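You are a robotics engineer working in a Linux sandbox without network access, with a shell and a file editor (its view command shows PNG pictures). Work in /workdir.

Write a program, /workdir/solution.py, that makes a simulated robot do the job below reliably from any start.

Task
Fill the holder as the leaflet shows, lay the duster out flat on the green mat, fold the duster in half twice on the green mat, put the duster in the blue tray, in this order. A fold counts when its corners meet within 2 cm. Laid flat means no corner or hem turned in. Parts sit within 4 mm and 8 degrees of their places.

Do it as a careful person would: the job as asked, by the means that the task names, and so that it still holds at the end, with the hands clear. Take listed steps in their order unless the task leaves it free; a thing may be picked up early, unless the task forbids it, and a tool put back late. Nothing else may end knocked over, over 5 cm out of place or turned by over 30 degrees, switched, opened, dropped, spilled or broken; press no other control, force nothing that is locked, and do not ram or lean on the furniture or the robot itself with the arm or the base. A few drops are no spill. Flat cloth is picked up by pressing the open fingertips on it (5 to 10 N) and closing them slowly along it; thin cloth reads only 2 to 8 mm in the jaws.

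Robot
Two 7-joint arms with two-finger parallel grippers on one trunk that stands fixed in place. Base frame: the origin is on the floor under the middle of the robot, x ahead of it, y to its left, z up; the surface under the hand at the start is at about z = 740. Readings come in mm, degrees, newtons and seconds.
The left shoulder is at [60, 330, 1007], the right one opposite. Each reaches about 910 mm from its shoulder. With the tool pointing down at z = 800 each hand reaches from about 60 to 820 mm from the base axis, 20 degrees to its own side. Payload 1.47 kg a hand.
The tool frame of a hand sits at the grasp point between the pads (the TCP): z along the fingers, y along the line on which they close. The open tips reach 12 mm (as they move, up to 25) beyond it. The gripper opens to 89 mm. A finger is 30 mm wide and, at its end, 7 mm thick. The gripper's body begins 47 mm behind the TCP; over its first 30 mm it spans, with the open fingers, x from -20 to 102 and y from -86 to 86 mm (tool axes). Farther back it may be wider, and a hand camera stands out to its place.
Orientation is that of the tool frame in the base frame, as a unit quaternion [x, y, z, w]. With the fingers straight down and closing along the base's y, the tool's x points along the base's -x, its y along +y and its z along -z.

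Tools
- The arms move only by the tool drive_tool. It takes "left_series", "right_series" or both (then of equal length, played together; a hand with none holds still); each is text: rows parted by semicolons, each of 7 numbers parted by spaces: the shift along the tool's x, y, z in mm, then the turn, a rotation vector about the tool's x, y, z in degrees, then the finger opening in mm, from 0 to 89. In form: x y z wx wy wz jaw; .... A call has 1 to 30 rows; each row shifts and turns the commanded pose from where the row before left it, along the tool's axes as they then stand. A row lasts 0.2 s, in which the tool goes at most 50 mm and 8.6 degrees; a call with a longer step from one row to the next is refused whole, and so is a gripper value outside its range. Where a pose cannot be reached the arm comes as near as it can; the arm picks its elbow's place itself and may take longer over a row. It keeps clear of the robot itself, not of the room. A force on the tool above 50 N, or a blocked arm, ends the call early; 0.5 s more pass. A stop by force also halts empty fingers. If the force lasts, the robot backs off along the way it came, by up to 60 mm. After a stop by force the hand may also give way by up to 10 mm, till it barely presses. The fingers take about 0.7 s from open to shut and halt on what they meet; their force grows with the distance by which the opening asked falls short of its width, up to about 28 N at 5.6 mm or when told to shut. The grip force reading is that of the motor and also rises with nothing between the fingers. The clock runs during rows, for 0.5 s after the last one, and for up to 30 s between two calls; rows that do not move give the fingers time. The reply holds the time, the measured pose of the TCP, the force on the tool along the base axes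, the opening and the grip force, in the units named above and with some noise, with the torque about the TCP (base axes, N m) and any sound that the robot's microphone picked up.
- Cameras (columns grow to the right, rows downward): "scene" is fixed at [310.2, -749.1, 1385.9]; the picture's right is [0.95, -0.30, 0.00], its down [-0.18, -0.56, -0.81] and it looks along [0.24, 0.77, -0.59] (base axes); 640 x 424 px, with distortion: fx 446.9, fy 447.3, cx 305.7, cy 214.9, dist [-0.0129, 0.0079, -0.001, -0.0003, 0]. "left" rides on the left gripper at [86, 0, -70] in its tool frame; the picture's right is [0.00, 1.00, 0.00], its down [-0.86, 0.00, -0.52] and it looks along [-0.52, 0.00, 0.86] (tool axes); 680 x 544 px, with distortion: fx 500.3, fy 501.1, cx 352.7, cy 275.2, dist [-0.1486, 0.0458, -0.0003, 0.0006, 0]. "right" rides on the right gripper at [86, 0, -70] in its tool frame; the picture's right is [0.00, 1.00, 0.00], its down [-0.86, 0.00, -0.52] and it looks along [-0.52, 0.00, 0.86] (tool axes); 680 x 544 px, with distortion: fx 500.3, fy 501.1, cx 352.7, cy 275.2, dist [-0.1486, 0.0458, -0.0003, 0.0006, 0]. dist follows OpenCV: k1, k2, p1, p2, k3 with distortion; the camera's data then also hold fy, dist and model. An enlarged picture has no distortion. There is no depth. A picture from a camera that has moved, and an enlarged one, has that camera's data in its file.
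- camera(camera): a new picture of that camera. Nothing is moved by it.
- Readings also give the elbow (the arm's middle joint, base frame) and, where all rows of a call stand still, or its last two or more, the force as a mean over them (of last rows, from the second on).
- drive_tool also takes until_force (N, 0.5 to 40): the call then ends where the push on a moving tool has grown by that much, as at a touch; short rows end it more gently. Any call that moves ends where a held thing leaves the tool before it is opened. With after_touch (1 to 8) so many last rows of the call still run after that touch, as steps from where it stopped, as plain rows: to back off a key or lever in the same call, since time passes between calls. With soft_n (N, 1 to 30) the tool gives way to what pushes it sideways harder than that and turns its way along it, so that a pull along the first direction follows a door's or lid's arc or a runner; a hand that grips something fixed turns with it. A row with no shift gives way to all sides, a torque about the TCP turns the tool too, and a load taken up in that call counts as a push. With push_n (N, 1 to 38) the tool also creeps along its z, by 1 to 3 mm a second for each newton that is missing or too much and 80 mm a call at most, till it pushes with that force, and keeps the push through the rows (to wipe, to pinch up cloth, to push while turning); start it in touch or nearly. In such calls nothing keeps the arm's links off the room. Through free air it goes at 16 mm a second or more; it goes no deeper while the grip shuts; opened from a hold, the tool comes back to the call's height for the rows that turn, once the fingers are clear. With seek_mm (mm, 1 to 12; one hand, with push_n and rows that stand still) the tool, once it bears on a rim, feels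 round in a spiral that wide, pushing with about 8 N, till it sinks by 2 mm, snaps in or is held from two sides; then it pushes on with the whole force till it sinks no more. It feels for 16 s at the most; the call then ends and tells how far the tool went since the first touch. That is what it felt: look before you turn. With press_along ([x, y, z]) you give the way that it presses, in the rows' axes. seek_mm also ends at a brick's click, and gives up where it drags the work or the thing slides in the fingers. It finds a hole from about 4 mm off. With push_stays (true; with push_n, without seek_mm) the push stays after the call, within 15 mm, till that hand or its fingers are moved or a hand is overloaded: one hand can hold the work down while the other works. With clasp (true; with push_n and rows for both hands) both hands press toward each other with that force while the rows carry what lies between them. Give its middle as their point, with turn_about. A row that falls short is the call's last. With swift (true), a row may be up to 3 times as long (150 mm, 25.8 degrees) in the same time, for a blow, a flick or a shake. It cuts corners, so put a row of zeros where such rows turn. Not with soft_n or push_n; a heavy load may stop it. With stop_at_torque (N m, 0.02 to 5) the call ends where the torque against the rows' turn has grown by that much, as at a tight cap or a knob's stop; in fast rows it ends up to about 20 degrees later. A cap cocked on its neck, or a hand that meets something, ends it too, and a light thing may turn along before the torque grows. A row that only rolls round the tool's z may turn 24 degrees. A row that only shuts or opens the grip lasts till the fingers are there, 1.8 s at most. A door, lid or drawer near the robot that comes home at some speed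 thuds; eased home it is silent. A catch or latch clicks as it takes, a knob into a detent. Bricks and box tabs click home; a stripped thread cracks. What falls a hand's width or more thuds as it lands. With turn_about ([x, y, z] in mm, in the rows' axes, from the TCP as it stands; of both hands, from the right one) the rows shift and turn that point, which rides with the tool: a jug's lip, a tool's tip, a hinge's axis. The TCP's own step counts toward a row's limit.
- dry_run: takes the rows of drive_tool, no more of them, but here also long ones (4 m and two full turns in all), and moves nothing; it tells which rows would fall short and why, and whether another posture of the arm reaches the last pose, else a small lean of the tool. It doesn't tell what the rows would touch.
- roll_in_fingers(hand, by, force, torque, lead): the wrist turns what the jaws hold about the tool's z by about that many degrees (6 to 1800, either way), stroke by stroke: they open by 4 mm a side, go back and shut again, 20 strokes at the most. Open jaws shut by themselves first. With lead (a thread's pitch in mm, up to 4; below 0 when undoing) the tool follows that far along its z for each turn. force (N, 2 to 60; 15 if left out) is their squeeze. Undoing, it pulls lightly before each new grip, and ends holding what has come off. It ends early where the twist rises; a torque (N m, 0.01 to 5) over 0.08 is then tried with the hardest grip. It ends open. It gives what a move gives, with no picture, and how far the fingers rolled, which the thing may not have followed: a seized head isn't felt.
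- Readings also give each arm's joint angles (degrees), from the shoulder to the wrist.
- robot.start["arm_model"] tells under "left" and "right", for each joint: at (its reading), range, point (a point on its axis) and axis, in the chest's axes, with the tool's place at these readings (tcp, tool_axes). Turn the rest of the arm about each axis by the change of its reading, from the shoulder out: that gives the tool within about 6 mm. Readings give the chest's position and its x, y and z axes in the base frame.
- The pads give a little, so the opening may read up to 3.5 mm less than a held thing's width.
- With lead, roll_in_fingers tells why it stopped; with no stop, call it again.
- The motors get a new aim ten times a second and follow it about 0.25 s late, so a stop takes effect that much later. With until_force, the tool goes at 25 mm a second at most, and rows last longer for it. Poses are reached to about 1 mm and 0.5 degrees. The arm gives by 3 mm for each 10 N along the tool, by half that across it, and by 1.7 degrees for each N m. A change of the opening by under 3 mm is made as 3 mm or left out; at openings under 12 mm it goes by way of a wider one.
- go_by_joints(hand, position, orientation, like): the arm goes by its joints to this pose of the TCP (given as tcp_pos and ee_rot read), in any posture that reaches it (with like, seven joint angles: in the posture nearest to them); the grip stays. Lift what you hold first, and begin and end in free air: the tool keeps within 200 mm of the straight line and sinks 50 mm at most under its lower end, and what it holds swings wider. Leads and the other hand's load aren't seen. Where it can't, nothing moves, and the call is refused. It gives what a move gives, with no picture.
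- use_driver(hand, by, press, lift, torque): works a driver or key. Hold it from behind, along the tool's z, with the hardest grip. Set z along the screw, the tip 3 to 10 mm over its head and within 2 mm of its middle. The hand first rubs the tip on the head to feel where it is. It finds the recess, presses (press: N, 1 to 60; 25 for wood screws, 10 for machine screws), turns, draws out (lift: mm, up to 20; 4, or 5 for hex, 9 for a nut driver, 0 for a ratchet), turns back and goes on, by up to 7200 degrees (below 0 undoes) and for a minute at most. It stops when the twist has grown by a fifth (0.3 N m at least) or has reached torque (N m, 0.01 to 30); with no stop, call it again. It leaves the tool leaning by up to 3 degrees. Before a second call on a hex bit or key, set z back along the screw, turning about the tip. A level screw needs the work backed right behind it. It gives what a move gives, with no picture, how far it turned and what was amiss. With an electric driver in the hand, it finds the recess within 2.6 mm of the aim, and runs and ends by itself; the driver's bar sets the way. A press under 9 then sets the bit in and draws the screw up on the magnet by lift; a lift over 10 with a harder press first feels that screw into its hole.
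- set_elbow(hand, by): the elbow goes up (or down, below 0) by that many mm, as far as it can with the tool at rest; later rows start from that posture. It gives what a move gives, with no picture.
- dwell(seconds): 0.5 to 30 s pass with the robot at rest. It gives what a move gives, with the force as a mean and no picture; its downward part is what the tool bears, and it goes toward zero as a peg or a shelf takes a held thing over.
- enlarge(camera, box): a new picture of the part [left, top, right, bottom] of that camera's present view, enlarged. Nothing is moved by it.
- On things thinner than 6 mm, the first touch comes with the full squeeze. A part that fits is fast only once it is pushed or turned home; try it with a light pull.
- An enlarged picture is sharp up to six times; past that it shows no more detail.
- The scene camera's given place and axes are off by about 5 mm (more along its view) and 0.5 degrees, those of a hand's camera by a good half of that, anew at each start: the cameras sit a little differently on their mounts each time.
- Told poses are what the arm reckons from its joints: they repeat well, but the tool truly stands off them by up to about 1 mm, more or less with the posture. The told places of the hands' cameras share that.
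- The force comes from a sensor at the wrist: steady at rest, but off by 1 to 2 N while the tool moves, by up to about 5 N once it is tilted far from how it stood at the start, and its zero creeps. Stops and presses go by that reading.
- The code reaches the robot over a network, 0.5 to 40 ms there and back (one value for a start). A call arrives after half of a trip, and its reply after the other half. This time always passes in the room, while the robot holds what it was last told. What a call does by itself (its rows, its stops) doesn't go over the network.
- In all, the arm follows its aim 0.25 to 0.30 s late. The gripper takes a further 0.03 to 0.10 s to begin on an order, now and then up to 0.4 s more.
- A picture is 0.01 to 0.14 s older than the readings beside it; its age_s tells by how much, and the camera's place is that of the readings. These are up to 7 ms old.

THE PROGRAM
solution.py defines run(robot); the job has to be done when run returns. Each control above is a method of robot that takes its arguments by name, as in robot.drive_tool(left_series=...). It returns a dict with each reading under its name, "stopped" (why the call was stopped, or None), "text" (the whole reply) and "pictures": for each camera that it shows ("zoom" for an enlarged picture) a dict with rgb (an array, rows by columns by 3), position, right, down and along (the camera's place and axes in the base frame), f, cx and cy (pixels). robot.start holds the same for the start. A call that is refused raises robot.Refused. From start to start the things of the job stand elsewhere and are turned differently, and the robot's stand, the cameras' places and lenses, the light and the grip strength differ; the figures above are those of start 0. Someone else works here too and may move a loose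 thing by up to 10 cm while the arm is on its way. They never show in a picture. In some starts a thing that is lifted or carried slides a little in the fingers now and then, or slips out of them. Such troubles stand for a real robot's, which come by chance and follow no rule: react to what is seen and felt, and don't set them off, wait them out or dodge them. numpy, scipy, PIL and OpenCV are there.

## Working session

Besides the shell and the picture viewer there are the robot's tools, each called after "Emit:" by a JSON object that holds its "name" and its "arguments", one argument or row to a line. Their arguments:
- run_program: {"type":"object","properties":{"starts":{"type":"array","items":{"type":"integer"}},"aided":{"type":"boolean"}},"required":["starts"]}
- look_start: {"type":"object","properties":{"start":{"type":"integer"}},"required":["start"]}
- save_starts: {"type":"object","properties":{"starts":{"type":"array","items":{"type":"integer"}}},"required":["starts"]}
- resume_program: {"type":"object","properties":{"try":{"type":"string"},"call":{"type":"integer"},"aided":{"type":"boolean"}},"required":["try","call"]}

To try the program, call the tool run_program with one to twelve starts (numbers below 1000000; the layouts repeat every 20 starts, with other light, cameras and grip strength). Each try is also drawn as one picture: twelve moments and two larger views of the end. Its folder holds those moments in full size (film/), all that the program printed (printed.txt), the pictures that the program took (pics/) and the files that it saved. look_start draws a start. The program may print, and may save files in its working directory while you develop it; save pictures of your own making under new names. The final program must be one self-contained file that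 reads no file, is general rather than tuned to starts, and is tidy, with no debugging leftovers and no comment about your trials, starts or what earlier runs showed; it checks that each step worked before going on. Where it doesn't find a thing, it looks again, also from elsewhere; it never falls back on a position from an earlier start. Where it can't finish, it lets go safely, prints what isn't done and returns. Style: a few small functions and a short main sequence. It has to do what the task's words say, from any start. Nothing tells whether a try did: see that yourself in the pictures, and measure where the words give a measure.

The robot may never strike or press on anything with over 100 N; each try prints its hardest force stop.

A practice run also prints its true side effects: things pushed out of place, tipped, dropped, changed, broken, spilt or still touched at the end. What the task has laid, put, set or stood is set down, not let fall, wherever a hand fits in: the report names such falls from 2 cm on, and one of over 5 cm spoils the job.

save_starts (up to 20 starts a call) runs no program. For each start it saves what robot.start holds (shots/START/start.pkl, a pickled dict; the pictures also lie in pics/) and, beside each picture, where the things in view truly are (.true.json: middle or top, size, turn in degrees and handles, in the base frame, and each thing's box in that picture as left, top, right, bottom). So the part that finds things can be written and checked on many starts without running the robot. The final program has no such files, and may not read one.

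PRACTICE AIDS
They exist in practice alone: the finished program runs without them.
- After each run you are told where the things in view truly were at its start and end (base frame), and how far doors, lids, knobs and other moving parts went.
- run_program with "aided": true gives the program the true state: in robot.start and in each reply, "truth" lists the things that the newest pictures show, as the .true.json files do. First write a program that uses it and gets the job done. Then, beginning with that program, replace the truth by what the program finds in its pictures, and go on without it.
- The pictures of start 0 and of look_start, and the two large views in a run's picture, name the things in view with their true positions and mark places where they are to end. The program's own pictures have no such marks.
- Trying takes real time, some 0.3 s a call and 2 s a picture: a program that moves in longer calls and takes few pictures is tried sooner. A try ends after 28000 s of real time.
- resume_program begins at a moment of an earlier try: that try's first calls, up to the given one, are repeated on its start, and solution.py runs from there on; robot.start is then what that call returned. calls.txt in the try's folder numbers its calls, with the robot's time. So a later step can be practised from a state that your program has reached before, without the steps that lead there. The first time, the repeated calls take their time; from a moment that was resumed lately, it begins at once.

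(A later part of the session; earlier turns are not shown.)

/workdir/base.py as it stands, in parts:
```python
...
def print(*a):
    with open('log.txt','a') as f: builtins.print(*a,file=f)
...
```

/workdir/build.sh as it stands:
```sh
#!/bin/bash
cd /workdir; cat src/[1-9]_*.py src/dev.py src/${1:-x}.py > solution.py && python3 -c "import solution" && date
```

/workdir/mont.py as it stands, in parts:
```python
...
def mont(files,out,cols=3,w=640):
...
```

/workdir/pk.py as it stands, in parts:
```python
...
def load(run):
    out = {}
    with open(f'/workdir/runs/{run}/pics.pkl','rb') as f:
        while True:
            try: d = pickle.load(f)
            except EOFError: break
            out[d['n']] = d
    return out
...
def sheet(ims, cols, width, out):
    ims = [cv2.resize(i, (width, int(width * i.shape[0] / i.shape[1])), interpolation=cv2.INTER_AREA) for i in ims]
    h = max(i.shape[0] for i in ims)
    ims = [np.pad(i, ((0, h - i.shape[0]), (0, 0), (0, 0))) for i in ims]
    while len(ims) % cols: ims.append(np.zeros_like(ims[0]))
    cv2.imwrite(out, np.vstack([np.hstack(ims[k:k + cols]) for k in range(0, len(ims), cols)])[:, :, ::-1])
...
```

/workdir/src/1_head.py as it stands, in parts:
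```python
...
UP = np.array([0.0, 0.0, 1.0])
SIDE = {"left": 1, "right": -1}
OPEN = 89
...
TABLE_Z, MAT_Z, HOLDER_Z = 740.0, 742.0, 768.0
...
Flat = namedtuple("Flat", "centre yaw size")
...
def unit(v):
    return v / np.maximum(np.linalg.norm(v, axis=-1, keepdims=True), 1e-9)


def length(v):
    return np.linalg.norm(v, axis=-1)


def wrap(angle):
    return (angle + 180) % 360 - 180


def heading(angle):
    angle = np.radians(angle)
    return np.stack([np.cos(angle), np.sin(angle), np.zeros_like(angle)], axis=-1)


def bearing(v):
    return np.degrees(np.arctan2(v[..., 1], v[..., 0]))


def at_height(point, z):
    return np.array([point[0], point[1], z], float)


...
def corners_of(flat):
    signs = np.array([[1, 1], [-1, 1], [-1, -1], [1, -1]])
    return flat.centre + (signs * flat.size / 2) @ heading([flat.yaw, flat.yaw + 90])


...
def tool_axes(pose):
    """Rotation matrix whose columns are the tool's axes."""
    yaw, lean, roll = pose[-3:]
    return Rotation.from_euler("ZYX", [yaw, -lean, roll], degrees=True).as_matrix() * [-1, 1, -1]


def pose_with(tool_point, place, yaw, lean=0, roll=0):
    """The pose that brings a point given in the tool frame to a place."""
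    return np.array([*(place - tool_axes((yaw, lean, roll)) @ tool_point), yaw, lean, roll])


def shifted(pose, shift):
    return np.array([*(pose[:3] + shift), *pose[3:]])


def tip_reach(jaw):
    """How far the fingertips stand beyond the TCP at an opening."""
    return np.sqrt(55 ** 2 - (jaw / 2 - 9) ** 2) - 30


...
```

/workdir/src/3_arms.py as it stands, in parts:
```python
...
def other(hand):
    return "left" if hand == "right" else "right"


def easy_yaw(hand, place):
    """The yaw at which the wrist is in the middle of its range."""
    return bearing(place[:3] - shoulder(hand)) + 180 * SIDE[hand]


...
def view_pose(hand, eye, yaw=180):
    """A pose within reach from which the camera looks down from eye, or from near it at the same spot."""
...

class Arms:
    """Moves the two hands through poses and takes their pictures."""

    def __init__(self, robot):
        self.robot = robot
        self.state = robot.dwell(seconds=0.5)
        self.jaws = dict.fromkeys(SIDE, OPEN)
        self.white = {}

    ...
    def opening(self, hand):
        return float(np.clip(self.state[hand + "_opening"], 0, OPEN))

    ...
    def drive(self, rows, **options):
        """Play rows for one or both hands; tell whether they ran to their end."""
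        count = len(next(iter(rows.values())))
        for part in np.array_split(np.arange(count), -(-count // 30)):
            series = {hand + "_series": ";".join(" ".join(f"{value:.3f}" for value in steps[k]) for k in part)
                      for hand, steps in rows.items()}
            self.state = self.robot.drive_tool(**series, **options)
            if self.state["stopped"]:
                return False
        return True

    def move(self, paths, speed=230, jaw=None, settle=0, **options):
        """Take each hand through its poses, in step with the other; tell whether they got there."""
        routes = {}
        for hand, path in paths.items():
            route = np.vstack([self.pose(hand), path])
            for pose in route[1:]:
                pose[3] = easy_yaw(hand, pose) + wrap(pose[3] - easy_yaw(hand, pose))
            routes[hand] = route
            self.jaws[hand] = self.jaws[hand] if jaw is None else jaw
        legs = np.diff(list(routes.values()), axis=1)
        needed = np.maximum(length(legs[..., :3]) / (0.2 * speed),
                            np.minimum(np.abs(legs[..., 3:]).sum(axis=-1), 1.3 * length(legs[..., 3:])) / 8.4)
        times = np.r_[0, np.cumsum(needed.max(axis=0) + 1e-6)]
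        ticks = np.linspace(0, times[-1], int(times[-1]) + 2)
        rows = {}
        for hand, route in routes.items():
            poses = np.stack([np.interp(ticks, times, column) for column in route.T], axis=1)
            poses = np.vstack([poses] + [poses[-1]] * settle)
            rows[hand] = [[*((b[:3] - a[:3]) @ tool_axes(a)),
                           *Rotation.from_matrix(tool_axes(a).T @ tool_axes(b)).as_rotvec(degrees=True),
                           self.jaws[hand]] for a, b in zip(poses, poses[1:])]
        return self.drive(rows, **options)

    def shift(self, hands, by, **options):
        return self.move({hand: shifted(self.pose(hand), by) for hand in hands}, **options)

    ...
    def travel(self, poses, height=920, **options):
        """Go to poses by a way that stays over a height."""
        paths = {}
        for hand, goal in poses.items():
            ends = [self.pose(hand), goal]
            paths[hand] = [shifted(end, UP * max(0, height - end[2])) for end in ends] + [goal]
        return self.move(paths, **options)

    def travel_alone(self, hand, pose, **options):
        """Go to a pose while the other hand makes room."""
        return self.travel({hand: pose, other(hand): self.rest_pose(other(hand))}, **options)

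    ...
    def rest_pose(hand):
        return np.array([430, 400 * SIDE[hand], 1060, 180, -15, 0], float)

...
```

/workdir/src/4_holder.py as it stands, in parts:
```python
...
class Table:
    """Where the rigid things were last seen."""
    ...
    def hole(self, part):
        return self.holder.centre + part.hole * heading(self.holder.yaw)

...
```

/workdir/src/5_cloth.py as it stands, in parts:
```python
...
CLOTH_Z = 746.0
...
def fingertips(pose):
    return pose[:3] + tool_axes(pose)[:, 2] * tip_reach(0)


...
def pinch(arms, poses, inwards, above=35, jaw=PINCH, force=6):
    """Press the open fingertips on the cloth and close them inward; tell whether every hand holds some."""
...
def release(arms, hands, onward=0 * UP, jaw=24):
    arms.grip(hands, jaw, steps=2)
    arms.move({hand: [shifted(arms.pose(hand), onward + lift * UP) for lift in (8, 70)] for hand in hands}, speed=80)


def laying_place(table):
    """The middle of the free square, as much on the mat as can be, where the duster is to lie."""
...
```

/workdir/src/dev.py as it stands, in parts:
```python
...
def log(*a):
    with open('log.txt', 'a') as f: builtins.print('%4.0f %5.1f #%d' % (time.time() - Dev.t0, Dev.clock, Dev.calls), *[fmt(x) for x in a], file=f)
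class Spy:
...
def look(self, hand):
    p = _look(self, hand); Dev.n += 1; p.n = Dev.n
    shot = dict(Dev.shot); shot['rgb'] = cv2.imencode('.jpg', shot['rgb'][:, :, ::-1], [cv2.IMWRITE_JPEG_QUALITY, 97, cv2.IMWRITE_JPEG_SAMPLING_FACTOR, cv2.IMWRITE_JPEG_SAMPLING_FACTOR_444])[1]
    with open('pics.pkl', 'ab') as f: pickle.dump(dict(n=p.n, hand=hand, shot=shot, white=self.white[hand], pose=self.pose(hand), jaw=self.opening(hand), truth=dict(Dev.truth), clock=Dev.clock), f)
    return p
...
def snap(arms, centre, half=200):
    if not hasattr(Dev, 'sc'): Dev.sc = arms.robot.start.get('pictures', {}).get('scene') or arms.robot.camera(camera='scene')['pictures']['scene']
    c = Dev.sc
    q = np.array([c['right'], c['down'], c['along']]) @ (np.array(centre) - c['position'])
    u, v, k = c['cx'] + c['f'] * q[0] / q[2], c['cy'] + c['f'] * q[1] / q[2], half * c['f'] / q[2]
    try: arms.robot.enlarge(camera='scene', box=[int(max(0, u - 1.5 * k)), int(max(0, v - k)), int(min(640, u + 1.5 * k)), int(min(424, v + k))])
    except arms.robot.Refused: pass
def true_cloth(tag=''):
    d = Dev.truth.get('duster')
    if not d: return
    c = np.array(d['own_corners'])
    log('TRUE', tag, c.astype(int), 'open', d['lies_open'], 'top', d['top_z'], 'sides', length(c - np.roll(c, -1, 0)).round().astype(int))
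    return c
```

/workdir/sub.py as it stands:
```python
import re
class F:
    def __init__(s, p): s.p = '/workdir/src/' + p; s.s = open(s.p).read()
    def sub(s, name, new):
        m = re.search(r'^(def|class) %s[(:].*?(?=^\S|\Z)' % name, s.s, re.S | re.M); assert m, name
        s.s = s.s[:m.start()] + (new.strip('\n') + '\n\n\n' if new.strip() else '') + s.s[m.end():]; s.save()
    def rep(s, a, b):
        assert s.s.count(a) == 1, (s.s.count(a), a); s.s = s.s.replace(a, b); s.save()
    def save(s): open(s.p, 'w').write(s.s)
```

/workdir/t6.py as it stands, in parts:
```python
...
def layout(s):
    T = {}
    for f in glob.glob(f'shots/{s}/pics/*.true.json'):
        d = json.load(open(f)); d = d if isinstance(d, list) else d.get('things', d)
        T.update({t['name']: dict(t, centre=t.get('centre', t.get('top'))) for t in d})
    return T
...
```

```bash
cd /workdir && python3 -c "
import pickle; s=pickle.load(open('shots/0/start.pkl','rb'))
m=s['arm_model']['left']
print(m if not isinstance(m,dict) else {k:(v if k!='joints' else [(j['at'],j['range']) for j in v]) for k,v in m.items()})" | cut -c1-1500
cat > src/y.py <<'EOF'
def zoom(arms, hand):
    arms.robot.enlarge(camera=hand, box=[200, 230, 500, 470])
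def untangle(arms, hand):
    arms.travel({hand: arms.rest_pose(hand)}, jaw=OPEN)
    p = arms.rest_pose(hand)
    arms.state = arms.robot.go_by_joints(hand=hand, position=p[:3].tolist(), orientation=Rotation.from_matrix(tool_axes(p)).as_quat().tolist(), like=[10 * SIDE[hand], -35, 0, 135, 0, 63, 0])
    log('untangle', np.array(arms.state[hand + '_joint angles']), arms.state['stopped'])
def slow_pinch(arms, hand, point, inward, roll, jaw=36, force=6, flap=26, flip=1):
    yaw = inward + 90 * flip
    s = np.sign(heading(inward) @ tool_axes((yaw, 0, 0))[:, 1])
    pose = pose_with([0, 0, tip_reach(0)], at_height(point, CLOTH_Z) + heading(inward) * (flap - jaw / 2), yaw, 0, s * roll)
    log('lowest', [(pose[:3] + tool_axes(pose) @ [0, k * s * jaw / 2, 24])[2] for k in (-1, 1)])
    arms.travel_alone(hand, shifted(pose, 20 * UP), height=820, jaw=jaw)
    arms.move({hand: shifted(pose, -12 * UP)}, speed=25, until_force=3)
    arms.drive({hand: [[0] * 6 + [jaw]] * 5}, push_n=force)
    zoom(arms, hand)
    step = heading(inward) @ tool_axes(pose) * jaw / 18
    ws = np.linspace(jaw, 0, 10)[1:]
    for k in range(3):
        arms.drive({hand: [[*step, 0, 0, 0, w] for w in ws[3 * k:3 * k + 3]]}, push_n=force)
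        if k < 2: zoom(arms, hand)
    arms.shift([hand], 20 * UP + 8 * heading(inward), speed=60, jaw=0)
    zoom(arms, hand); true_cloth('up')
    arms.shift([hand], -16 * UP - 8 * heading(inward), speed=60)
    release(arms, [hand], -20 * heading(inward))
    zoom(arms, hand); true_cloth('released')
def run(robot):
    arms = Arms(Spy(robot)); table = Table()
    try:
        for hand in SIDE: untangle(arms, hand)
        arms.look('left'); true_cloth()
        slow_pinch(arms, 'left', np.array([370, 40, 0]), -90, 6, flip=1)
        slow_pinch(arms, 'left', np.array([470, 40, 0]), -90, 0, flip=-1)
    except Exception:
        import traceback; log(traceback.format_exc())
    log('DONE')
EOF
./build.sh y
```

```text
{'at': [105.49, -33.23, -85.85, 104.96, -33.78, 79.66, -152.7], 'range': [[-175.0, 175.0], [-116.0, 118.0], [-175.0, 175.0], [-3.0, 181.0], [-175.0, 175.0], [-95.0, 178.0], [-175.0, 175.0]], 'point': [[60.0, 330.0, 0.0], [60.0, 330.0, 0.0], [102.9, 484.7, 245.1], [152.5, 467.7, 247.2], [482.1, 346.6, 249.8], [482.1, 346.6, 249.8], [549.9, 311.8, 152.9]], 'axis': [[0.0, 0.0, -1.0], [0.9637, -0.2671, 0.0], [-0.1464, -0.5281, -0.8365], [0.2926, 0.7846, -0.5466], [-0.8752, 0.4501, 0.1775], [0.4574, 0.8892, 0.0007], [-0.0021, 0.0003, 1.0]], 'slides': [False, False, False, False, False, False, False], 'tcp': [550.2, 311.7, 3.1], 'tool_axes': [[-1.0, -0.0014, -0.0021], [-0.0014, 1.0, -0.0003], [0.0021, -0.0003, -1.0]]}
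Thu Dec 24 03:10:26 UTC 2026
```

Emit:
{"name": "resume_program", "arguments": {
  "try": "008_start58",
  "call": 157,
  "aided": true
}}

```text
start 58: the program ran to its end; ended at 336 s after 36 calls; force stops 0; side effects: none; picture: runs/009_start58/film.png
truly, at the start (base frame, mm): wooden holder middle [718.0, -214.0, 753.0], turned -79.0 degrees; spray bottle middle [570.0, -135.0, 799.0], turned -26.0 degrees; glue stick middle [432.0, 47.0, 786.0], turned -43.0 degrees; grease pot middle [448.0, -167.0, 766.0], turned 41.0 degrees; oil bottle middle [640.0, 37.0, 791.0], turned 105.0 degrees; nozzle tube middle [596.0, -204.0, 774.0], turned 29.0 degrees; duster middle [507.0, 184.0, 754.0], its own corners [[608.0, 199.0, 743.0], [581.0, 147.0, 764.0], [398.0, 104.0, 741.0], [480.0, 267.0, 741.0]], 25% lying open; green mat top [497.0, -98.0, 742.0], turned -90.0 degrees; blue tray top [525.0, -395.0, 744.0], turned -98.0 degrees; blue tray middle [525.0, -395.0, 751.0], turned -98.0 degrees
truly, at the end (base frame, mm): wooden holder middle [718.0, -214.0, 753.0], turned -79.0 degrees; spray bottle middle [701.0, -125.0, 806.0], turned -26.0 degrees; glue stick middle [710.0, -167.0, 793.0], turned -3.0 degrees; grease pot middle [719.0, -217.0, 773.0], turned 80.0 degrees; oil bottle middle [727.0, -269.0, 798.0], turned 14.0 degrees; nozzle tube middle [737.0, -311.0, 781.0], turned 109.0 degrees; duster middle [415.0, -98.0, 746.0], its own corners [[359.0, 39.0, 745.0], [351.0, 38.0, 743.0], [341.0, -232.0, 743.0], [366.0, -219.0, 762.0]], 50% lying open; green mat top [497.0, -98.0, 742.0], turned -90.0 degrees; blue tray top [525.0, -395.0, 744.0], turned -98.0 degrees; blue tray middle [525.0, -395.0, 751.0], turned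 -98.0 degrees
```

```bash
cd /workdir; cat mont.py; grep -vE "mv r|mv touch" runs/009_start58/log.txt | cut -c1-150 | grep -E "untangle|lowest|TRUE|push_n|Err"; ls runs/009_start58/pics | tail -14
```

```text
import sys,cv2,numpy as np,os
def mont(files,out,cols=3,w=640):
    ims=[]
    for f in files:
        im=cv2.imread(f) if isinstance(f,str) else f
        h=int(w*0.8); s=min(w/im.shape[1],h/im.shape[0])
        r=cv2.resize(im,None,fx=s,fy=s,interpolation=cv2.INTER_AREA)[:h,:w]; c=np.zeros((h,w,3),np.uint8); c[:r.shape[0],:r.shape[1]]=r
        if isinstance(f,str): cv2.putText(c,os.path.basename(f)[:-4],(5,16),0,0.5,(0,0,255),1)
        ims.append(c)
    while len(ims)%cols: ims.append(np.zeros_like(ims[0]))
    cv2.imwrite(out,np.vstack([np.hstack(ims[i:i+cols]) for i in range(0,len(ims),cols)]))
if __name__=='__main__':
    mont(sys.argv[4:],sys.argv[1],int(sys.argv[2]),int(sys.argv[3]))
 441 294.9 #3 untangle [-0.7,-32.4,-9.3,135.3,-3.0,62.1,-8.1] None
 445 299.8 #5 untangle [-0.8,-32.4,-9.3,135.3,-2.7,62.1,-8.4] None
 446 299.8 #6 TRUE  [[355,39,748],[354,40,743],[340,-232,743],[365,-219,762]] open 0.51 top 762.00 sides [5,272,34,259]
 446 299.8 #6 lowest (744.38 748.14)
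 457 308.9 #9   mv l [370.3,34.7,768.3,0.0,-0.0,-5.7] F [-1.6,1.1,5.3] w 36.00 q [49,13,-6,141,14,23,-149] push_n
 461 310.1 #11   mv l [370.6,29.9,768.3,0.2,-0.0,-6.1] F [-0.3,4.1,6.6] w 24.40 q [49,13,-6,140,14,23,-149] push_n
 466 311.3 #13   mv l [370.2,22.6,768.2,-0.1,0.1,-6.0] F [-0.6,1.6,4.6] w 11.20 q [50,14,-6,139,14,23,-148] push_n
 472 312.4 #15   mv l [370.7,16.6,768.6,-0.1,0.2,-6.1] F [-0.2,1.9,5.5] w 2.80 q [50,14,-5,139,14,23,-148] push_n
 476 313.4 #17 TRUE up [[351,8,773],[348,31,743],[340,-232,743],[365,-219,762]] open 0.50 top 774.00 sides [38,263,34,228]
 487 317.6 #21 TRUE released [[351,33,745],[347,36,743],[340,-232,743],[365,-219,762]] open 0.51 top 762.00 sides [5,268,34,253]
 487 317.6 #21 lowest (746.26 746.26)
 501 326.4 #24   mv l [469.5,30.6,767.6,179.9,-0.1,0.3] F [-1.9,-0.4,5.5] w 36.00 q [58,27,-22,120,17,36,24] push_n
 507 328.1 #26   mv l [470.9,24.8,768.2,179.8,-0.3,0.5] F [-0.9,-0.1,7.2] w 22.80 q [58,27,-22,119,17,36,24] push_n
 514 329.8 #28   mv l [470.8,20.2,768.5,179.7,-0.2,-0.1] F [-0.2,1.1,5.5] w 10.80 q [58,28,-22,118,16,37,26] push_n
 519 330.9 #30   mv l [470.8,15.0,768.2,179.8,-0.5,0.1] F [0.0,1.4,5.5] w 2.00 q [58,28,-21,118,16,37,26] push_n
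 523 331.9 #32 TRUE up [[362,40,750],[354,40,743],[341,-232,743],[366,-219,762]] open 0.49 top 774.00 sides [11,272,34,259]
 534 336.1 #36 TRUE released [[359,39,745],[351,38,743],[341,-232,743],[366,-219,762]] open 0.50 top 762.00 sides [8,270,34,259]
209_zoom.json
209_zoom.png
213_zoom.json
213_zoom.png
218_zoom.json
218_zoom.png
220_zoom.json
220_zoom.png
222_zoom.json
222_zoom.png
225_zoom.json
225_zoom.png
229_zoom.json
229_zoom.png
```

```bash
cd /workdir && python3 mont.py v/a.jpg 5 380 $(ls runs/009_start58/pics/*zoom.png | tail -10)
```

```text
(no output)
```

View /workdir/v/a.jpg

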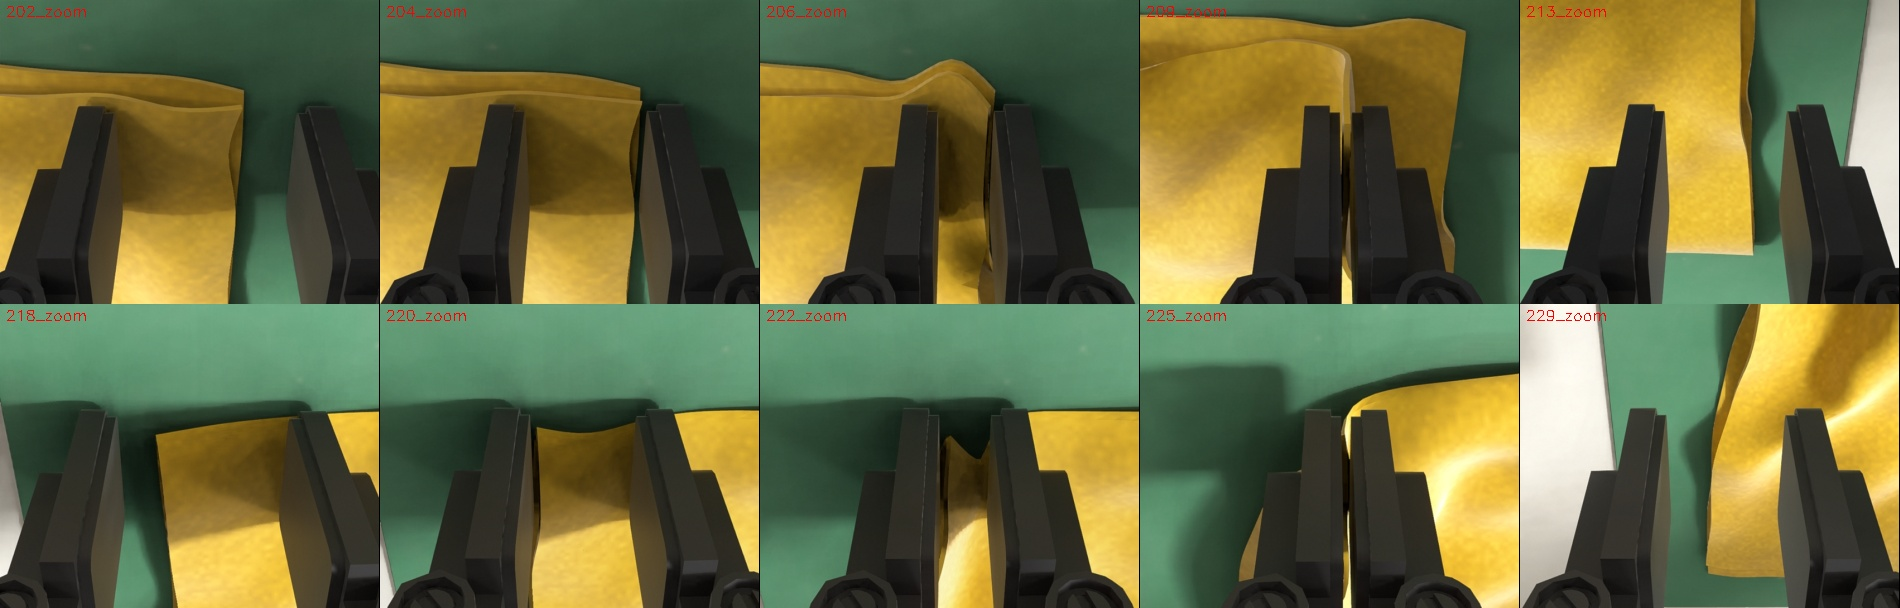

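```bash
cd /workdir && python3 - <<'EOF'
from sub import F
f=F('y.py')
f.rep("""        slow_pinch(arms, 'left', np.array([370, 40, 0]), -90, 6, flip=1)
        slow_pinch(arms, 'left', np.array([470, 40, 0]), -90, 0, flip=-1)
""","""        slow_pinch(arms, 'left', np.array([368, 40, 0]), -90, 5, jaw=50, flap=42, flip=1)
        slow_pinch(arms, 'left', np.array([368, -60, 0]), -90, 0, jaw=50, flap=50, flip=1, force=8)
""")
f.rep("""        if k < 2: zoom(arms, hand)
""","""        if k == 2: arms.drive({hand: [[0] * 7] * 3}, push_n=force)
        zoom(arms, hand)
""")
f.rep("""    zoom(arms, hand)
    step""","""    step""")
f.rep("20 * UP + 8 * heading(inward)","40 * UP + 12 * heading(inward)")
f.rep("-16 * UP - 8 * heading(inward)","-36 * UP - 12 * heading(inward)")
f.rep("true_cloth('up')","true_cloth('up'); log('opening', arms.opening(hand))")
EOF
./build.sh y
cat > z.sh <<'EOF'
#!/bin/bash
# z.sh count cols width : summary + zoom sheet of the last run
cd /workdir; d=$(ls -d runs/* | tail -1)
grep -E "TRUE|opening|Err|error|NOTE|STOP|File|ACT|GAP" $d/log.txt | cut -c1-160
python3 mont.py v/a.jpg ${2:-5} ${3:-300} $(ls $d/pics/*zoom.png | tail -${1:-10}); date
EOF
chmod +x z.sh
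```

```text
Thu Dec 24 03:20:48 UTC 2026
```

Emit:
{"name": "resume_program", "arguments": {
  "try": "008_start58",
  "call": 157,
  "aided": true
}}

```text
start 58: the program ran to its end; ended at 337 s after 38 calls; force stops 0; side effects: none; picture: runs/010_start58/film.png
truly, at the start (base frame, mm): wooden holder middle [718.0, -214.0, 753.0], turned -79.0 degrees; spray bottle middle [570.0, -135.0, 799.0], turned -26.0 degrees; glue stick middle [432.0, 47.0, 786.0], turned -43.0 degrees; grease pot middle [448.0, -167.0, 766.0], turned 41.0 degrees; oil bottle middle [640.0, 37.0, 791.0], turned 105.0 degrees; nozzle tube middle [596.0, -204.0, 774.0], turned 29.0 degrees; duster middle [507.0, 184.0, 754.0], its own corners [[608.0, 199.0, 743.0], [581.0, 147.0, 764.0], [398.0, 104.0, 741.0], [480.0, 267.0, 741.0]], 25% lying open; green mat top [497.0, -98.0, 742.0], turned -90.0 degrees; blue tray top [525.0, -395.0, 744.0], turned -98.0 degrees; blue tray middle [525.0, -395.0, 751.0], turned -98.0 degrees
truly, at the end (base frame, mm): wooden holder middle [718.0, -214.0, 753.0], turned -79.0 degrees; spray bottle middle [701.0, -125.0, 806.0], turned -26.0 degrees; glue stick middle [710.0, -167.0, 793.0], turned -3.0 degrees; grease pot middle [719.0, -217.0, 773.0], turned 80.0 degrees; oil bottle middle [727.0, -269.0, 798.0], turned 14.0 degrees; nozzle tube middle [737.0, -311.0, 781.0], turned 109.0 degrees; duster middle [402.0, -100.0, 748.0], its own corners [[326.0, -8.0, 750.0], [324.0, -7.0, 743.0], [315.0, -198.0, 743.0], [345.0, -194.0, 762.0]], 45% lying open; green mat top [497.0, -98.0, 742.0], turned -90.0 degrees; blue tray top [525.0, -395.0, 744.0], turned -98.0 degrees; blue tray middle [525.0, -395.0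, 751.0], turned -98.0 degrees
```

```bash
cd /workdir && ./z.sh 10 5 320
```

```text
   7 296.1 #4   NOTE right: joint 1, 5 at its end (1 is at the shoulder); short by 17.0 mm and 4
  11 300.3 #6 TRUE  [[355,39,748],[354,40,743],[340,-232,743],[365,-219,762]] open 0.51 top 762.00 sides [5,272,34,259]
  49 315.9 #18 TRUE up [[355,-13,788],[353,-14,782],[340,-232,743],[365,-219,762]] open 0.44 top 801.00 sides [6,222,34,208]
  49 315.9 #18 opening 4.40
  62 320.6 #22 TRUE released [[354,29,745],[351,23,745],[333,-218,743],[359,-206,762]] open 0.49 top 762.00 sides [7,242,34,236]
 101 331.9 #34 TRUE up [[323,-20,747],[321,-19,743],[326,-215,743],[353,-206,762]] open 0.44 top 794.00 sides [5,196,34,189]
 101 331.9 #34 opening 9.60
 119 337.4 #38 TRUE released [[326,-8,750],[324,-7,743],[315,-198,743],[345,-194,762]] open 0.45 top 777.00 sides [7,191,36,187]
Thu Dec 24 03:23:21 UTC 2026
```

View /workdir/v/a.jpg

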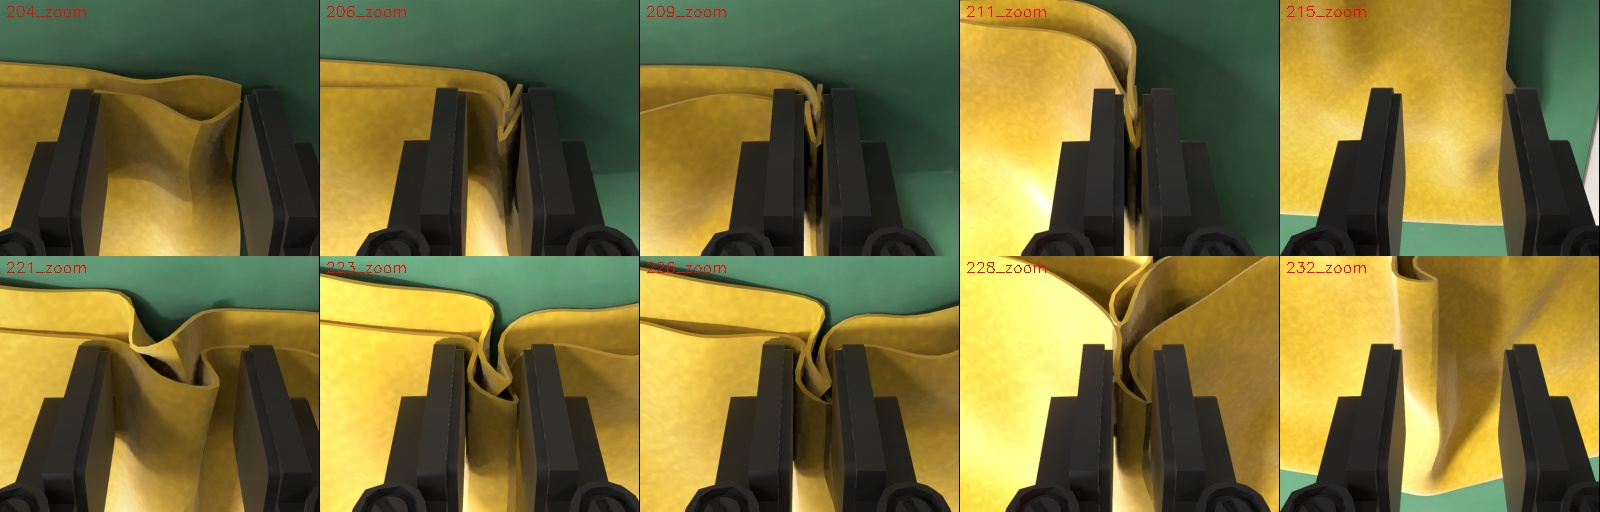

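```bash
cd /workdir && cat t6.py | head -30; cat t8.py | head -20
```

```text
import json, glob, numpy as np, solution as S
def layout(s):
    T = {}
    for f in glob.glob(f'shots/{s}/pics/*.true.json'):
        d = json.load(open(f)); d = d if isinstance(d, list) else d.get('things', d)
        T.update({t['name']: dict(t, centre=t.get('centre', t.get('top'))) for t in d})
    return T
if __name__ == '__main__':
  for s in range(20):
    T = layout(s); m = np.array(T['green mat']['centre'])
    H = S.Flat(np.array(T['wooden holder']['centre']), T['wooden holder']['yaw'], S.HOLDER_SIZE)
    Tr = S.Flat(np.array(T['blue tray']['centre']), T['blue tray']['yaw'], S.TRAY_SIZE) if 'blue tray' in T else H
    sq = S.grid(np.zeros(3), 140, 10).reshape(-1, 3); best = None
    for c in S.grid(m, 90, 5).reshape(-1, 3):
        p = sq + c; gh, gt = S.outside(H, p).min(), S.outside(Tr, p).min()
        cost = S.length(c - m) * 0.3 + 2 * max(0, 25 - gh) + 2 * max(0, 12 - gt) + 3 * max(0, m[0] - 40 - c[0]) + np.maximum(np.abs(c - m) - 30, 0).sum()
        if best is None or cost < best[0]: best = (cost, (c - m)[:2], round(gh), round(gt))
    print(s, m[:2], best[1:], 'tray', (Tr.centre - m)[:2], Tr.yaw % 90, 'heap', np.array(T['duster']['centre'][:2]) - m[:2])
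import pk, solution as S, numpy as np, time, cv2
S.log=lambda *a: None
for s in (24,25):
    D = pk.load(f'007_start{s}'); P = [pk.pic(D[n]) for n in (1,2,3,4)]
    t = S.Table(); t.mat = t.see_square(P[:2], 'mat', S.MAT_SIZE, S.MAT_Z); t.see_holder(P); t.tray = t.see_square(P, "blue", S.TRAY_SIZE, 760); t.seated=set(S.PARTS)
    print(t.mat, t.tray, t.holder)
    for n in sorted(D)[-2:]:
        c = S.see_cloth(pk.pic(D[n]), t); ch = sorted(S.pair_choices(c), key=lambda c:-c[0]); t0=time.time()
        print([round(x[0],2) for x in ch], S.fmt(S.plan_spread(t, ch[0][1])), time.time()-t0)
for s,ns in ((22,(25,26)),(38,(20,21))):
    D = pk.load(f'007_start{s}'); P = [pk.pic(D[n]) for n in (1,2,3,4)]
    t = S.Table(); t.mat = t.see_square(P[:2], 'mat', S.MAT_SIZE, S.MAT_Z); t.see_holder(P); t.seated=set(S.PARTS); print(t.holder, t.see_holder([pk.pic(D[n]) for n in ns]), t.holder)
```

```bash
cd /workdir && cat > t9.py <<'EOF'
import numpy as np, solution as S, t6, cv2, pk
S.log=lambda *a: None
def table(s):
    T = t6.layout(s); t = S.Table()
    t.mat = S.Flat(S.at_height(T['green mat']['centre'],742), 0, S.MAT_SIZE)
    t.holder = S.Flat(S.at_height(T['wooden holder']['centre'],768), T['wooden holder']['yaw'], S.HOLDER_SIZE)
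    t.tray = S.Flat(S.at_height(T['blue tray']['centre'],760), T['blue tray']['yaw'], S.TRAY_SIZE)
    t.seated=set(S.PARTS); return t
if __name__=='__main__':
  ims=[]
  for s in range(20):
    t=table(s); p=S.laying_place(t); im=np.full((560,760,3),255,np.uint8)
    def px(q): q=np.array(q)-t.mat.centre; return np.stack([300-q[...,1],370-q[...,0]],-1).astype(np.int32)
    for f,c in ((t.mat,(60,160,90)),(t.tray,(90,120,230)),(S.Flat(p,0,(270,270)),(230,200,30)),(t.holder,(170,140,90))): cv2.fillConvexPoly(im,px(S.corners_of(f)),c)
    for part in S.PARTS: cv2.circle(im,tuple(px(t.hole(part)).tolist()),part.radius,(part.height*2,0,0),-1)
    cv2.putText(im,f'{s}: {t.mat.centre[0]:.0f},{t.mat.centre[1]:.0f}',(10,50),0,1.6,(0,0,0),3); cv2.rectangle(im,(0,0),(759,559),(0,0,0),2); ims.append(im)
  pk.sheet(ims,5,300,'v/a.jpg')
EOF
python3 t9.py
```

```text
(no output)
```

View /workdir/v/a.jpg

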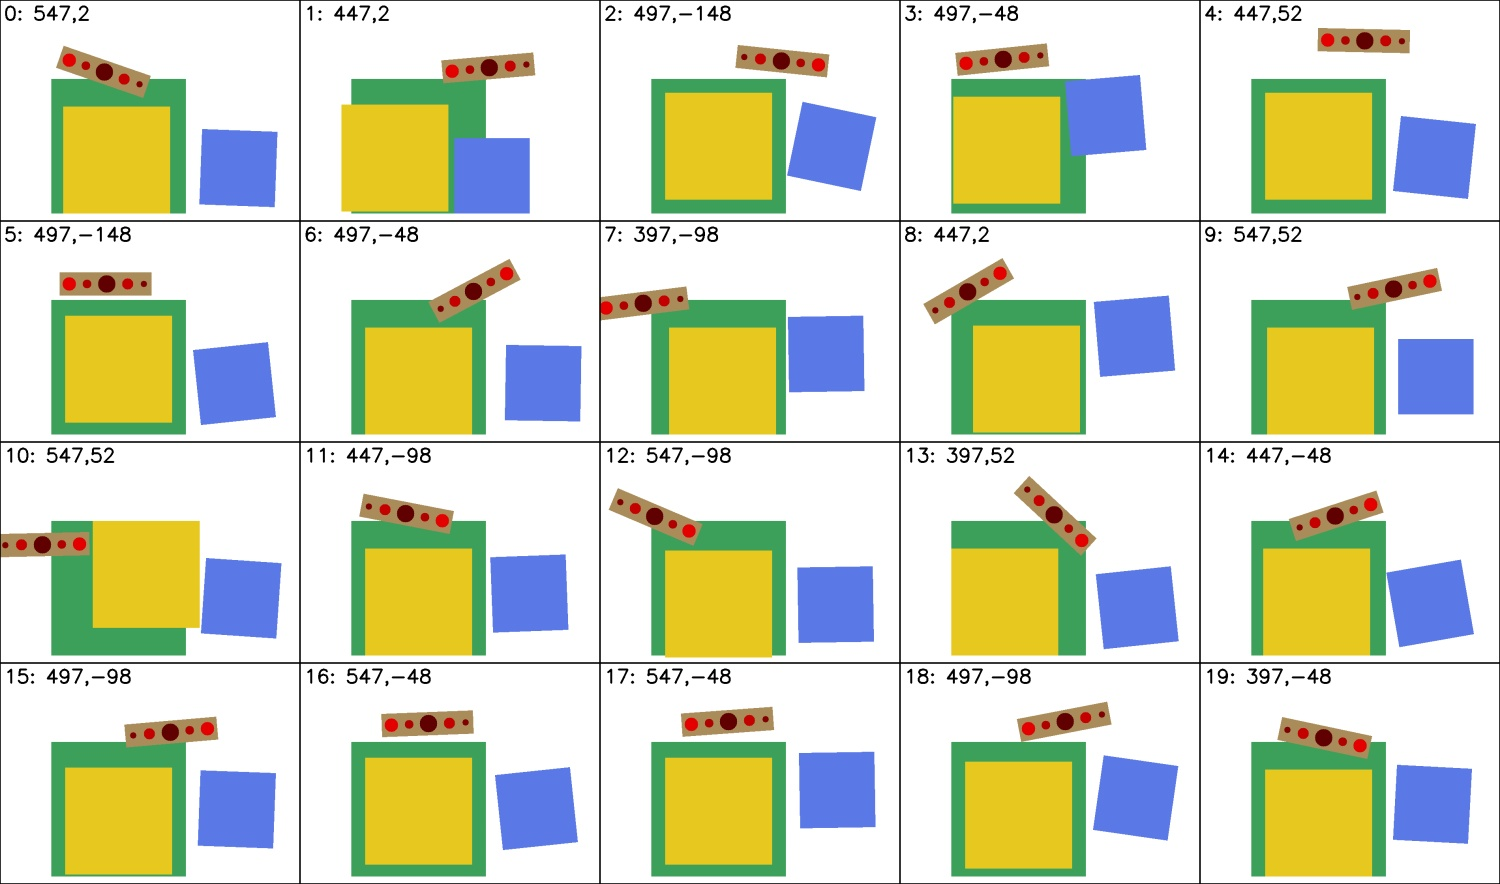

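```bash
cd /workdir && python3 - <<'EOF'
from sub import F
f=F('3_arms.py')
f.rep('''    def move(self, paths, speed=230, jaw=None, settle=0, **options):
        """Take each hand through its poses, in step with the other; tell whether they got there."""
        routes = {}
        for hand, path in paths.items():
            route = np.vstack([self.pose(hand), path])
            for pose in route[1:]:
                pose[3] = easy_yaw(hand, pose) + wrap(pose[3] - easy_yaw(hand, pose))
            routes[hand] = route
            self.jaws[hand] = self.jaws[hand] if jaw is None else jaw
''','''    def route(self, hand, path):
        route = np.vstack([self.pose(hand), path])
        for pose in route[1:]:
            pose[3] = easy_yaw(hand, pose) + wrap(pose[3] - easy_yaw(hand, pose))
        return route

    def rows(self, hand, poses):
        return [[*((b[:3] - a[:3]) @ tool_axes(a)),
                 *Rotation.from_matrix(tool_axes(a).T @ tool_axes(b)).as_rotvec(degrees=True),
                 self.jaws[hand]] for a, b in zip(poses, poses[1:])]

    def rehearse(self, paths):
        return self.robot.dry_run(**{hand + "_series": as_text(self.rows(hand, self.route(hand, path)))
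                                     for hand, path in paths.items()})

    def move(self, paths, speed=230, jaw=None, settle=0, **options):
        """Take each hand through its poses, in step with the other; tell whether they got there."""
        routes = {hand: self.route(hand, path) for hand, path in paths.items()}
        if jaw is not None:
            self.jaws.update(dict.fromkeys(paths, jaw))
''')
f.rep('''            poses = np.vstack([poses] + [poses[-1]] * settle)
            rows[hand] = [[*((b[:3] - a[:3]) @ tool_axes(a)),
                           *Rotation.from_matrix(tool_axes(a).T @ tool_axes(b)).as_rotvec(degrees=True),
                           self.jaws[hand]] for a, b in zip(poses, poses[1:])]
''','''            rows[hand] = self.rows(hand, np.vstack([poses] + [poses[-1]] * settle))
''')
f.rep('''            series = {hand + "_series": ";".join(" ".join(f"{value:.3f}" for value in steps[k]) for k in part)
                      for hand, steps in rows.items()}
''','''            series = {hand + "_series": as_text([steps[k] for k in part]) for hand, steps in rows.items()}
''')
f.rep('''class Arms:''','''def as_text(rows):
    return ";".join(" ".join(f"{value:.3f}" for value in row) for row in rows)


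class Arms:''')
EOF
cat > src/y.py <<'EOF'
def zoom(arms, hand):
    arms.robot.enlarge(camera=hand, box=[130, 170, 570, 500])
def fold(arms, table, starts, goals, flap, jaw, roll, level, leans, over=2, yaws=None):
    onward = unit(np.mean(list(goals.values()), axis=0) - np.mean(list(starts.values()), axis=0))
    grasps = {}; hands = list(starts); sg = {}
    for hand in starts:
        yaw = yaws[hand] if yaws else bearing(starts[other(hand)] - starts[hand])
        sg[hand] = np.sign(onward @ tool_axes((yaw, 0, 0))[:, 1])
        grasps[hand] = pose_with([0, 0, tip_reach(0)], starts[hand] + onward * (flap - jaw / 2), yaw, leans[hand], sg[hand] * roll)
    if pinch(arms, grasps, dict.fromkeys(starts, bearing(onward)), 20, jaw):
        [zoom(arms, hand) for hand in starts]; log('opening', [arms.opening(h) for h in starts])
        paths = {}
        for hand in starts:
            start, end = starts[hand] + onward * flap, at_height(goals[hand] - onward * (flap - over), MAT_Z + level)
            paths[hand] = [pose_with([0, 0, tip_reach(0)], start + t * (end - start) + UP * up * length(end - start) / 2, *grasps[hand][3:5], 0)
                           for t, up in ((0.15, 0.3), (0.4, 0.72), (0.6, 0.72), (0.9, 0.2), (1, 0))]
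        arms.move({h: p[:3] for h, p in paths.items()}, speed=90); snap(arms, fingertips(arms.pose(hands[0])), 120)
        arms.move({h: p[3:] for h, p in paths.items()}, speed=70)
        [zoom(arms, hand) for hand in starts]; true_cloth('held')
        arms.drive({h: [[0, sg[h] * 5, 0, 0, 0, 0, w] for w in (12, 22, 32, 42)] for h in hands}); arms.jaws.update(dict.fromkeys(hands, 42))
        [zoom(arms, hand) for hand in starts]; true_cloth('open')
        arms.shift(hands, onward * flap, speed=50)
        [zoom(arms, hand) for hand in starts]; true_cloth('swept')
        arms.shift(hands, 70 * UP)
def run(robot):
    arms = Arms(Spy(robot)); table = Table()
    try:
        arms.look('right'); c = true_cloth(); c[:, 2] = CLOTH_Z; m = c.mean(0)
        arms.travel({h: arms.rest_pose(h) for h in SIDE})
        for lean in (0, -6, -12, -18):
            P = dict(left=pose_with([0, 0, 24], m + [52, 0, 0], 180, lean), right=pose_with([0, 0, 24], m - [52, 0, 0], 0, lean))
            r = arms.rehearse({h: [shifted(p, 150 * UP + [0, 100 * SIDE[h], 0]), shifted(p, 100 * UP), p] for h, p in P.items()})
            log('ACT dry', lean, str(r)[:900])
        fl, fr, nl, nr = [c[np.argmax((c - m) @ d)] for d in ([1, 1, 0], [1, -1, 0], [-1, 1, 0], [-1, -1, 0])]
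        v = unit(fr - fl) * 13
        fold(arms, table, dict(left=fl + v, right=fr - v), dict(left=nl + v, right=nr - v), 28, 38, 2, 5, dict(left=0, right=0))
        w = heading(0) * 66
        fold(arms, table, dict(right=nl + w), dict(right=nr + w), 42, 50, 5, 9, dict(right=0), yaws=dict(right=180))
        arms.travel({'right': view_pose('right', at_height(m, 1100) - [100, 50, 0])}); arms.look('right'); zoom(arms, 'right'); true_cloth('end')
    except Exception:
        import traceback; log(traceback.format_exc())
    log('DONE')
EOF
./build.sh y
```

```text
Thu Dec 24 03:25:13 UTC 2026
```

Emit:
{"name": "resume_program", "arguments": {
  "try": "008_start58",
  "call": 143,
  "aided": true
}}

```text
start 58: the program ran to its end; ended at 307 s after 45 calls; force stops 0; side effects: none; picture: runs/011_start58/film.png
truly, at the start (base frame, mm): wooden holder middle [718.0, -214.0, 753.0], turned -79.0 degrees; spray bottle middle [570.0, -135.0, 799.0], turned -26.0 degrees; glue stick middle [432.0, 47.0, 786.0], turned -43.0 degrees; grease pot middle [448.0, -167.0, 766.0], turned 41.0 degrees; oil bottle middle [640.0, 37.0, 791.0], turned 105.0 degrees; nozzle tube middle [596.0, -204.0, 774.0], turned 29.0 degrees; duster middle [507.0, 184.0, 754.0], its own corners [[608.0, 199.0, 743.0], [581.0, 147.0, 764.0], [398.0, 104.0, 741.0], [480.0, 267.0, 741.0]], 25% lying open; green mat top [497.0, -98.0, 742.0], turned -90.0 degrees; blue tray top [525.0, -395.0, 744.0], turned -98.0 degrees; blue tray middle [525.0, -395.0, 751.0], turned -98.0 degrees
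truly, at the end (base frame, mm): wooden holder middle [718.0, -214.0, 753.0], turned -79.0 degrees; spray bottle middle [701.0, -125.0, 806.0], turned -26.0 degrees; glue stick middle [710.0, -167.0, 793.0], turned -3.0 degrees; grease pot middle [719.0, -217.0, 773.0], turned 80.0 degrees; oil bottle middle [727.0, -269.0, 798.0], turned 14.0 degrees; nozzle tube middle [737.0, -311.0, 781.0], turned 109.0 degrees; duster middle [400.0, -171.0, 748.0], its own corners [[327.0, -217.0, 758.0], [347.0, -226.0, 760.0], [328.0, -232.0, 743.0], [328.0, -227.0, 747.0]], 26% lying open; green mat top [497.0, -98.0, 742.0], turned -90.0 degrees; blue tray top [525.0, -395.0, 744.0], turned -98.0 degrees; blue tray middle [525.0, -395.0, 751.0], turned -98.0 degrees
```

```bash
cd /workdir && ./z.sh 15 5 320 | grep -v dry; grep dry runs/011*/log.txt
```

```text
 368 263.4 #2 TRUE  [[618,40,755],[349,38,743],[341,-232,743],[613,-227,744]] open 0.97 top 755.00 sides [269,270,272,267]
 398 277.6 #14 opening (2.80 2.80)
 416 282.4 #20 TRUE held [[377,40,756],[356,39,743],[331,-232,743],[368,-229,756]] open 0.49 top 767.00 sides [25,272,39,269]
 421 283.8 #23 TRUE open [[357,34,759],[356,39,743],[330,-231,743],[350,-224,754]] open 0.50 top 759.00 sides [17,271,24,258]
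 426 285.1 #26 TRUE swept [[334,31,750],[356,39,743],[329,-231,743],[333,-222,744]] open 0.50 top 762.00 sides [24,271,10,253]
 451 296.9 #33 opening (7.60)
 468 301.2 #37 TRUE held [[332,-174,766],[356,-171,760],[328,-232,744],[327,-227,747]] open 0.27 top 767.00 sides [25,69,6,57]
 473 302.6 #39 TRUE open [[329,-216,758],[350,-214,759],[328,-232,744],[328,-227,748]] open 0.27 top 772.00 sides [21,32,6,15]
 478 304.2 #41 TRUE swept [[327,-218,757],[346,-230,759],[328,-232,743],[327,-228,746]] open 0.26 top 768.00 sides [23,24,5,15]
 484 306.9 #45 TRUE end [[327,-217,758],[347,-226,760],[328,-232,743],[328,-227,747]] open 0.26 top 768.00 sides [22,26,6,15]
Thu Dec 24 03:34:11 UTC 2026
 370 265.6 #4 ACT dry 0 {'stopped': None, 'text': 'every row is in reach', 'every row is in reach': '', 'truth': [{'name': 'wooden holder', 'centre': [718.0, -214.0, 753.0], 'size': [232.0, 58.0, 27.0], 'yaw': -79.0, 'tilt': 0, 'foot_top_z': [740.0, 767.0]}, {'name': 'spray bottle', 'centre': [701.0, -125.0, 806.0], 'size': [34.0, 34.0, 114.0], 'yaw': -26.0, 'tilt': 0, 'foot_top_z': [749.0, 863.0]}, {'name': 'glue stick', 'centre': [710.0, -167.0, 793.0], 'size': [22.0, 22.0, 88.0], 'yaw': -3.0, 'tilt': 0, 'foot_top_z': [749.0, 837.0]}, {'name': 'grease pot', 'centre': [719.0, -217.0, 773.0], 'size': [45.0, 45.0, 48.0], 'yaw': 80.0, 'tilt': 0, 'foot_top_z': [749.0, 797.0]}, {'name': 'oil bottle', 'centre': [727.0, -269.0, 798.0], 'size': [28.0, 28.0, 98.0], 'yaw': 14.0, 'tilt': 0, 'foot_top_z': [749.0, 847.0]}, {'name': 'nozzle tube', 'centre': [737.0, -311.0, 781.0], 'size': [16.0, 16.0, 64.0], 'yaw': 109.0, '
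 372 265.6 #5 ACT dry -6 {'stopped': None, 'text': 'left hand would fall short: row 2 (row 2: the arm would meet the other arm; short by 26.0 mm and 0.0 degrees; another posture of the arm reaches the last pose)\nright hand would fall short: row 2 (row 2: the arm would meet the other arm; short by 26.0 mm and 0.0 degrees; another posture of the arm reaches the last pose)', 'left hand would fall short': 'row 2 (row 2: the arm would meet the other arm; short by 26.0 mm and 0.0 degrees; another posture of the arm reaches the last pose)', 'right hand would fall short': 'row 2 (row 2: the arm would meet the other arm; short by 26.0 mm and 0.0 degrees; another posture of the arm reaches the last pose)', 'truth': [{'name': 'wooden holder', 'centre': [718.0, -214.0, 753.0], 'size': [232.0, 58.0, 27.0], 'yaw': -79.0, 'tilt': 0, 'foot_top_z': [740.0, 767.0]}, {'name': 'spray bottle', 'centre': [701.0, -125.0, 806.0], 'siz
 373 265.6 #6 ACT dry -12 {'stopped': None, 'text': 'every row is in reach', 'every row is in reach': '', 'truth': [{'name': 'wooden holder', 'centre': [718.0, -214.0, 753.0], 'size': [232.0, 58.0, 27.0], 'yaw': -79.0, 'tilt': 0, 'foot_top_z': [740.0, 767.0]}, {'name': 'spray bottle', 'centre': [701.0, -125.0, 806.0], 'size': [34.0, 34.0, 114.0], 'yaw': -26.0, 'tilt': 0, 'foot_top_z': [749.0, 863.0]}, {'name': 'glue stick', 'centre': [710.0, -167.0, 793.0], 'size': [22.0, 22.0, 88.0], 'yaw': -3.0, 'tilt': 0, 'foot_top_z': [749.0, 837.0]}, {'name': 'grease pot', 'centre': [719.0, -217.0, 773.0], 'size': [45.0, 45.0, 48.0], 'yaw': 80.0, 'tilt': 0, 'foot_top_z': [749.0, 797.0]}, {'name': 'oil bottle', 'centre': [727.0, -269.0, 798.0], 'size': [28.0, 28.0, 98.0], 'yaw': 14.0, 'tilt': 0, 'foot_top_z': [749.0, 847.0]}, {'name': 'nozzle tube', 'centre': [737.0, -311.0,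 781.0], 'size': [16.0, 16.0, 64.0], 'yaw': 109.0, '
 375 265.6 #7 ACT dry -18 {'stopped': None, 'text': 'left hand would fall short: row 2 (row 2: the arm would meet the other arm; short by 51.0 mm and 0.0 degrees; another posture of the arm reaches the last pose)\nright hand would fall short: row 2 (row 2: the arm would meet the other arm; short by 51.0 mm and 0.0 degrees; another posture of the arm reaches the last pose)', 'left hand would fall short': 'row 2 (row 2: the arm would meet the other arm; short by 51.0 mm and 0.0 degrees; another posture of the arm reaches the last pose)', 'right hand would fall short': 'row 2 (row 2: the arm would meet the other arm; short by 51.0 mm and 0.0 degrees; another posture of the arm reaches the last pose)', 'truth': [{'name': 'wooden holder', 'centre': [718.0, -214.0, 753.0], 'size': [232.0, 58.0, 27.0], 'yaw': -79.0, 'tilt': 0, 'foot_top_z': [740.0, 767.0]}, {'name': 'spray bottle', 'centre': [701.0, -125.0, 806.0], 'siz
```

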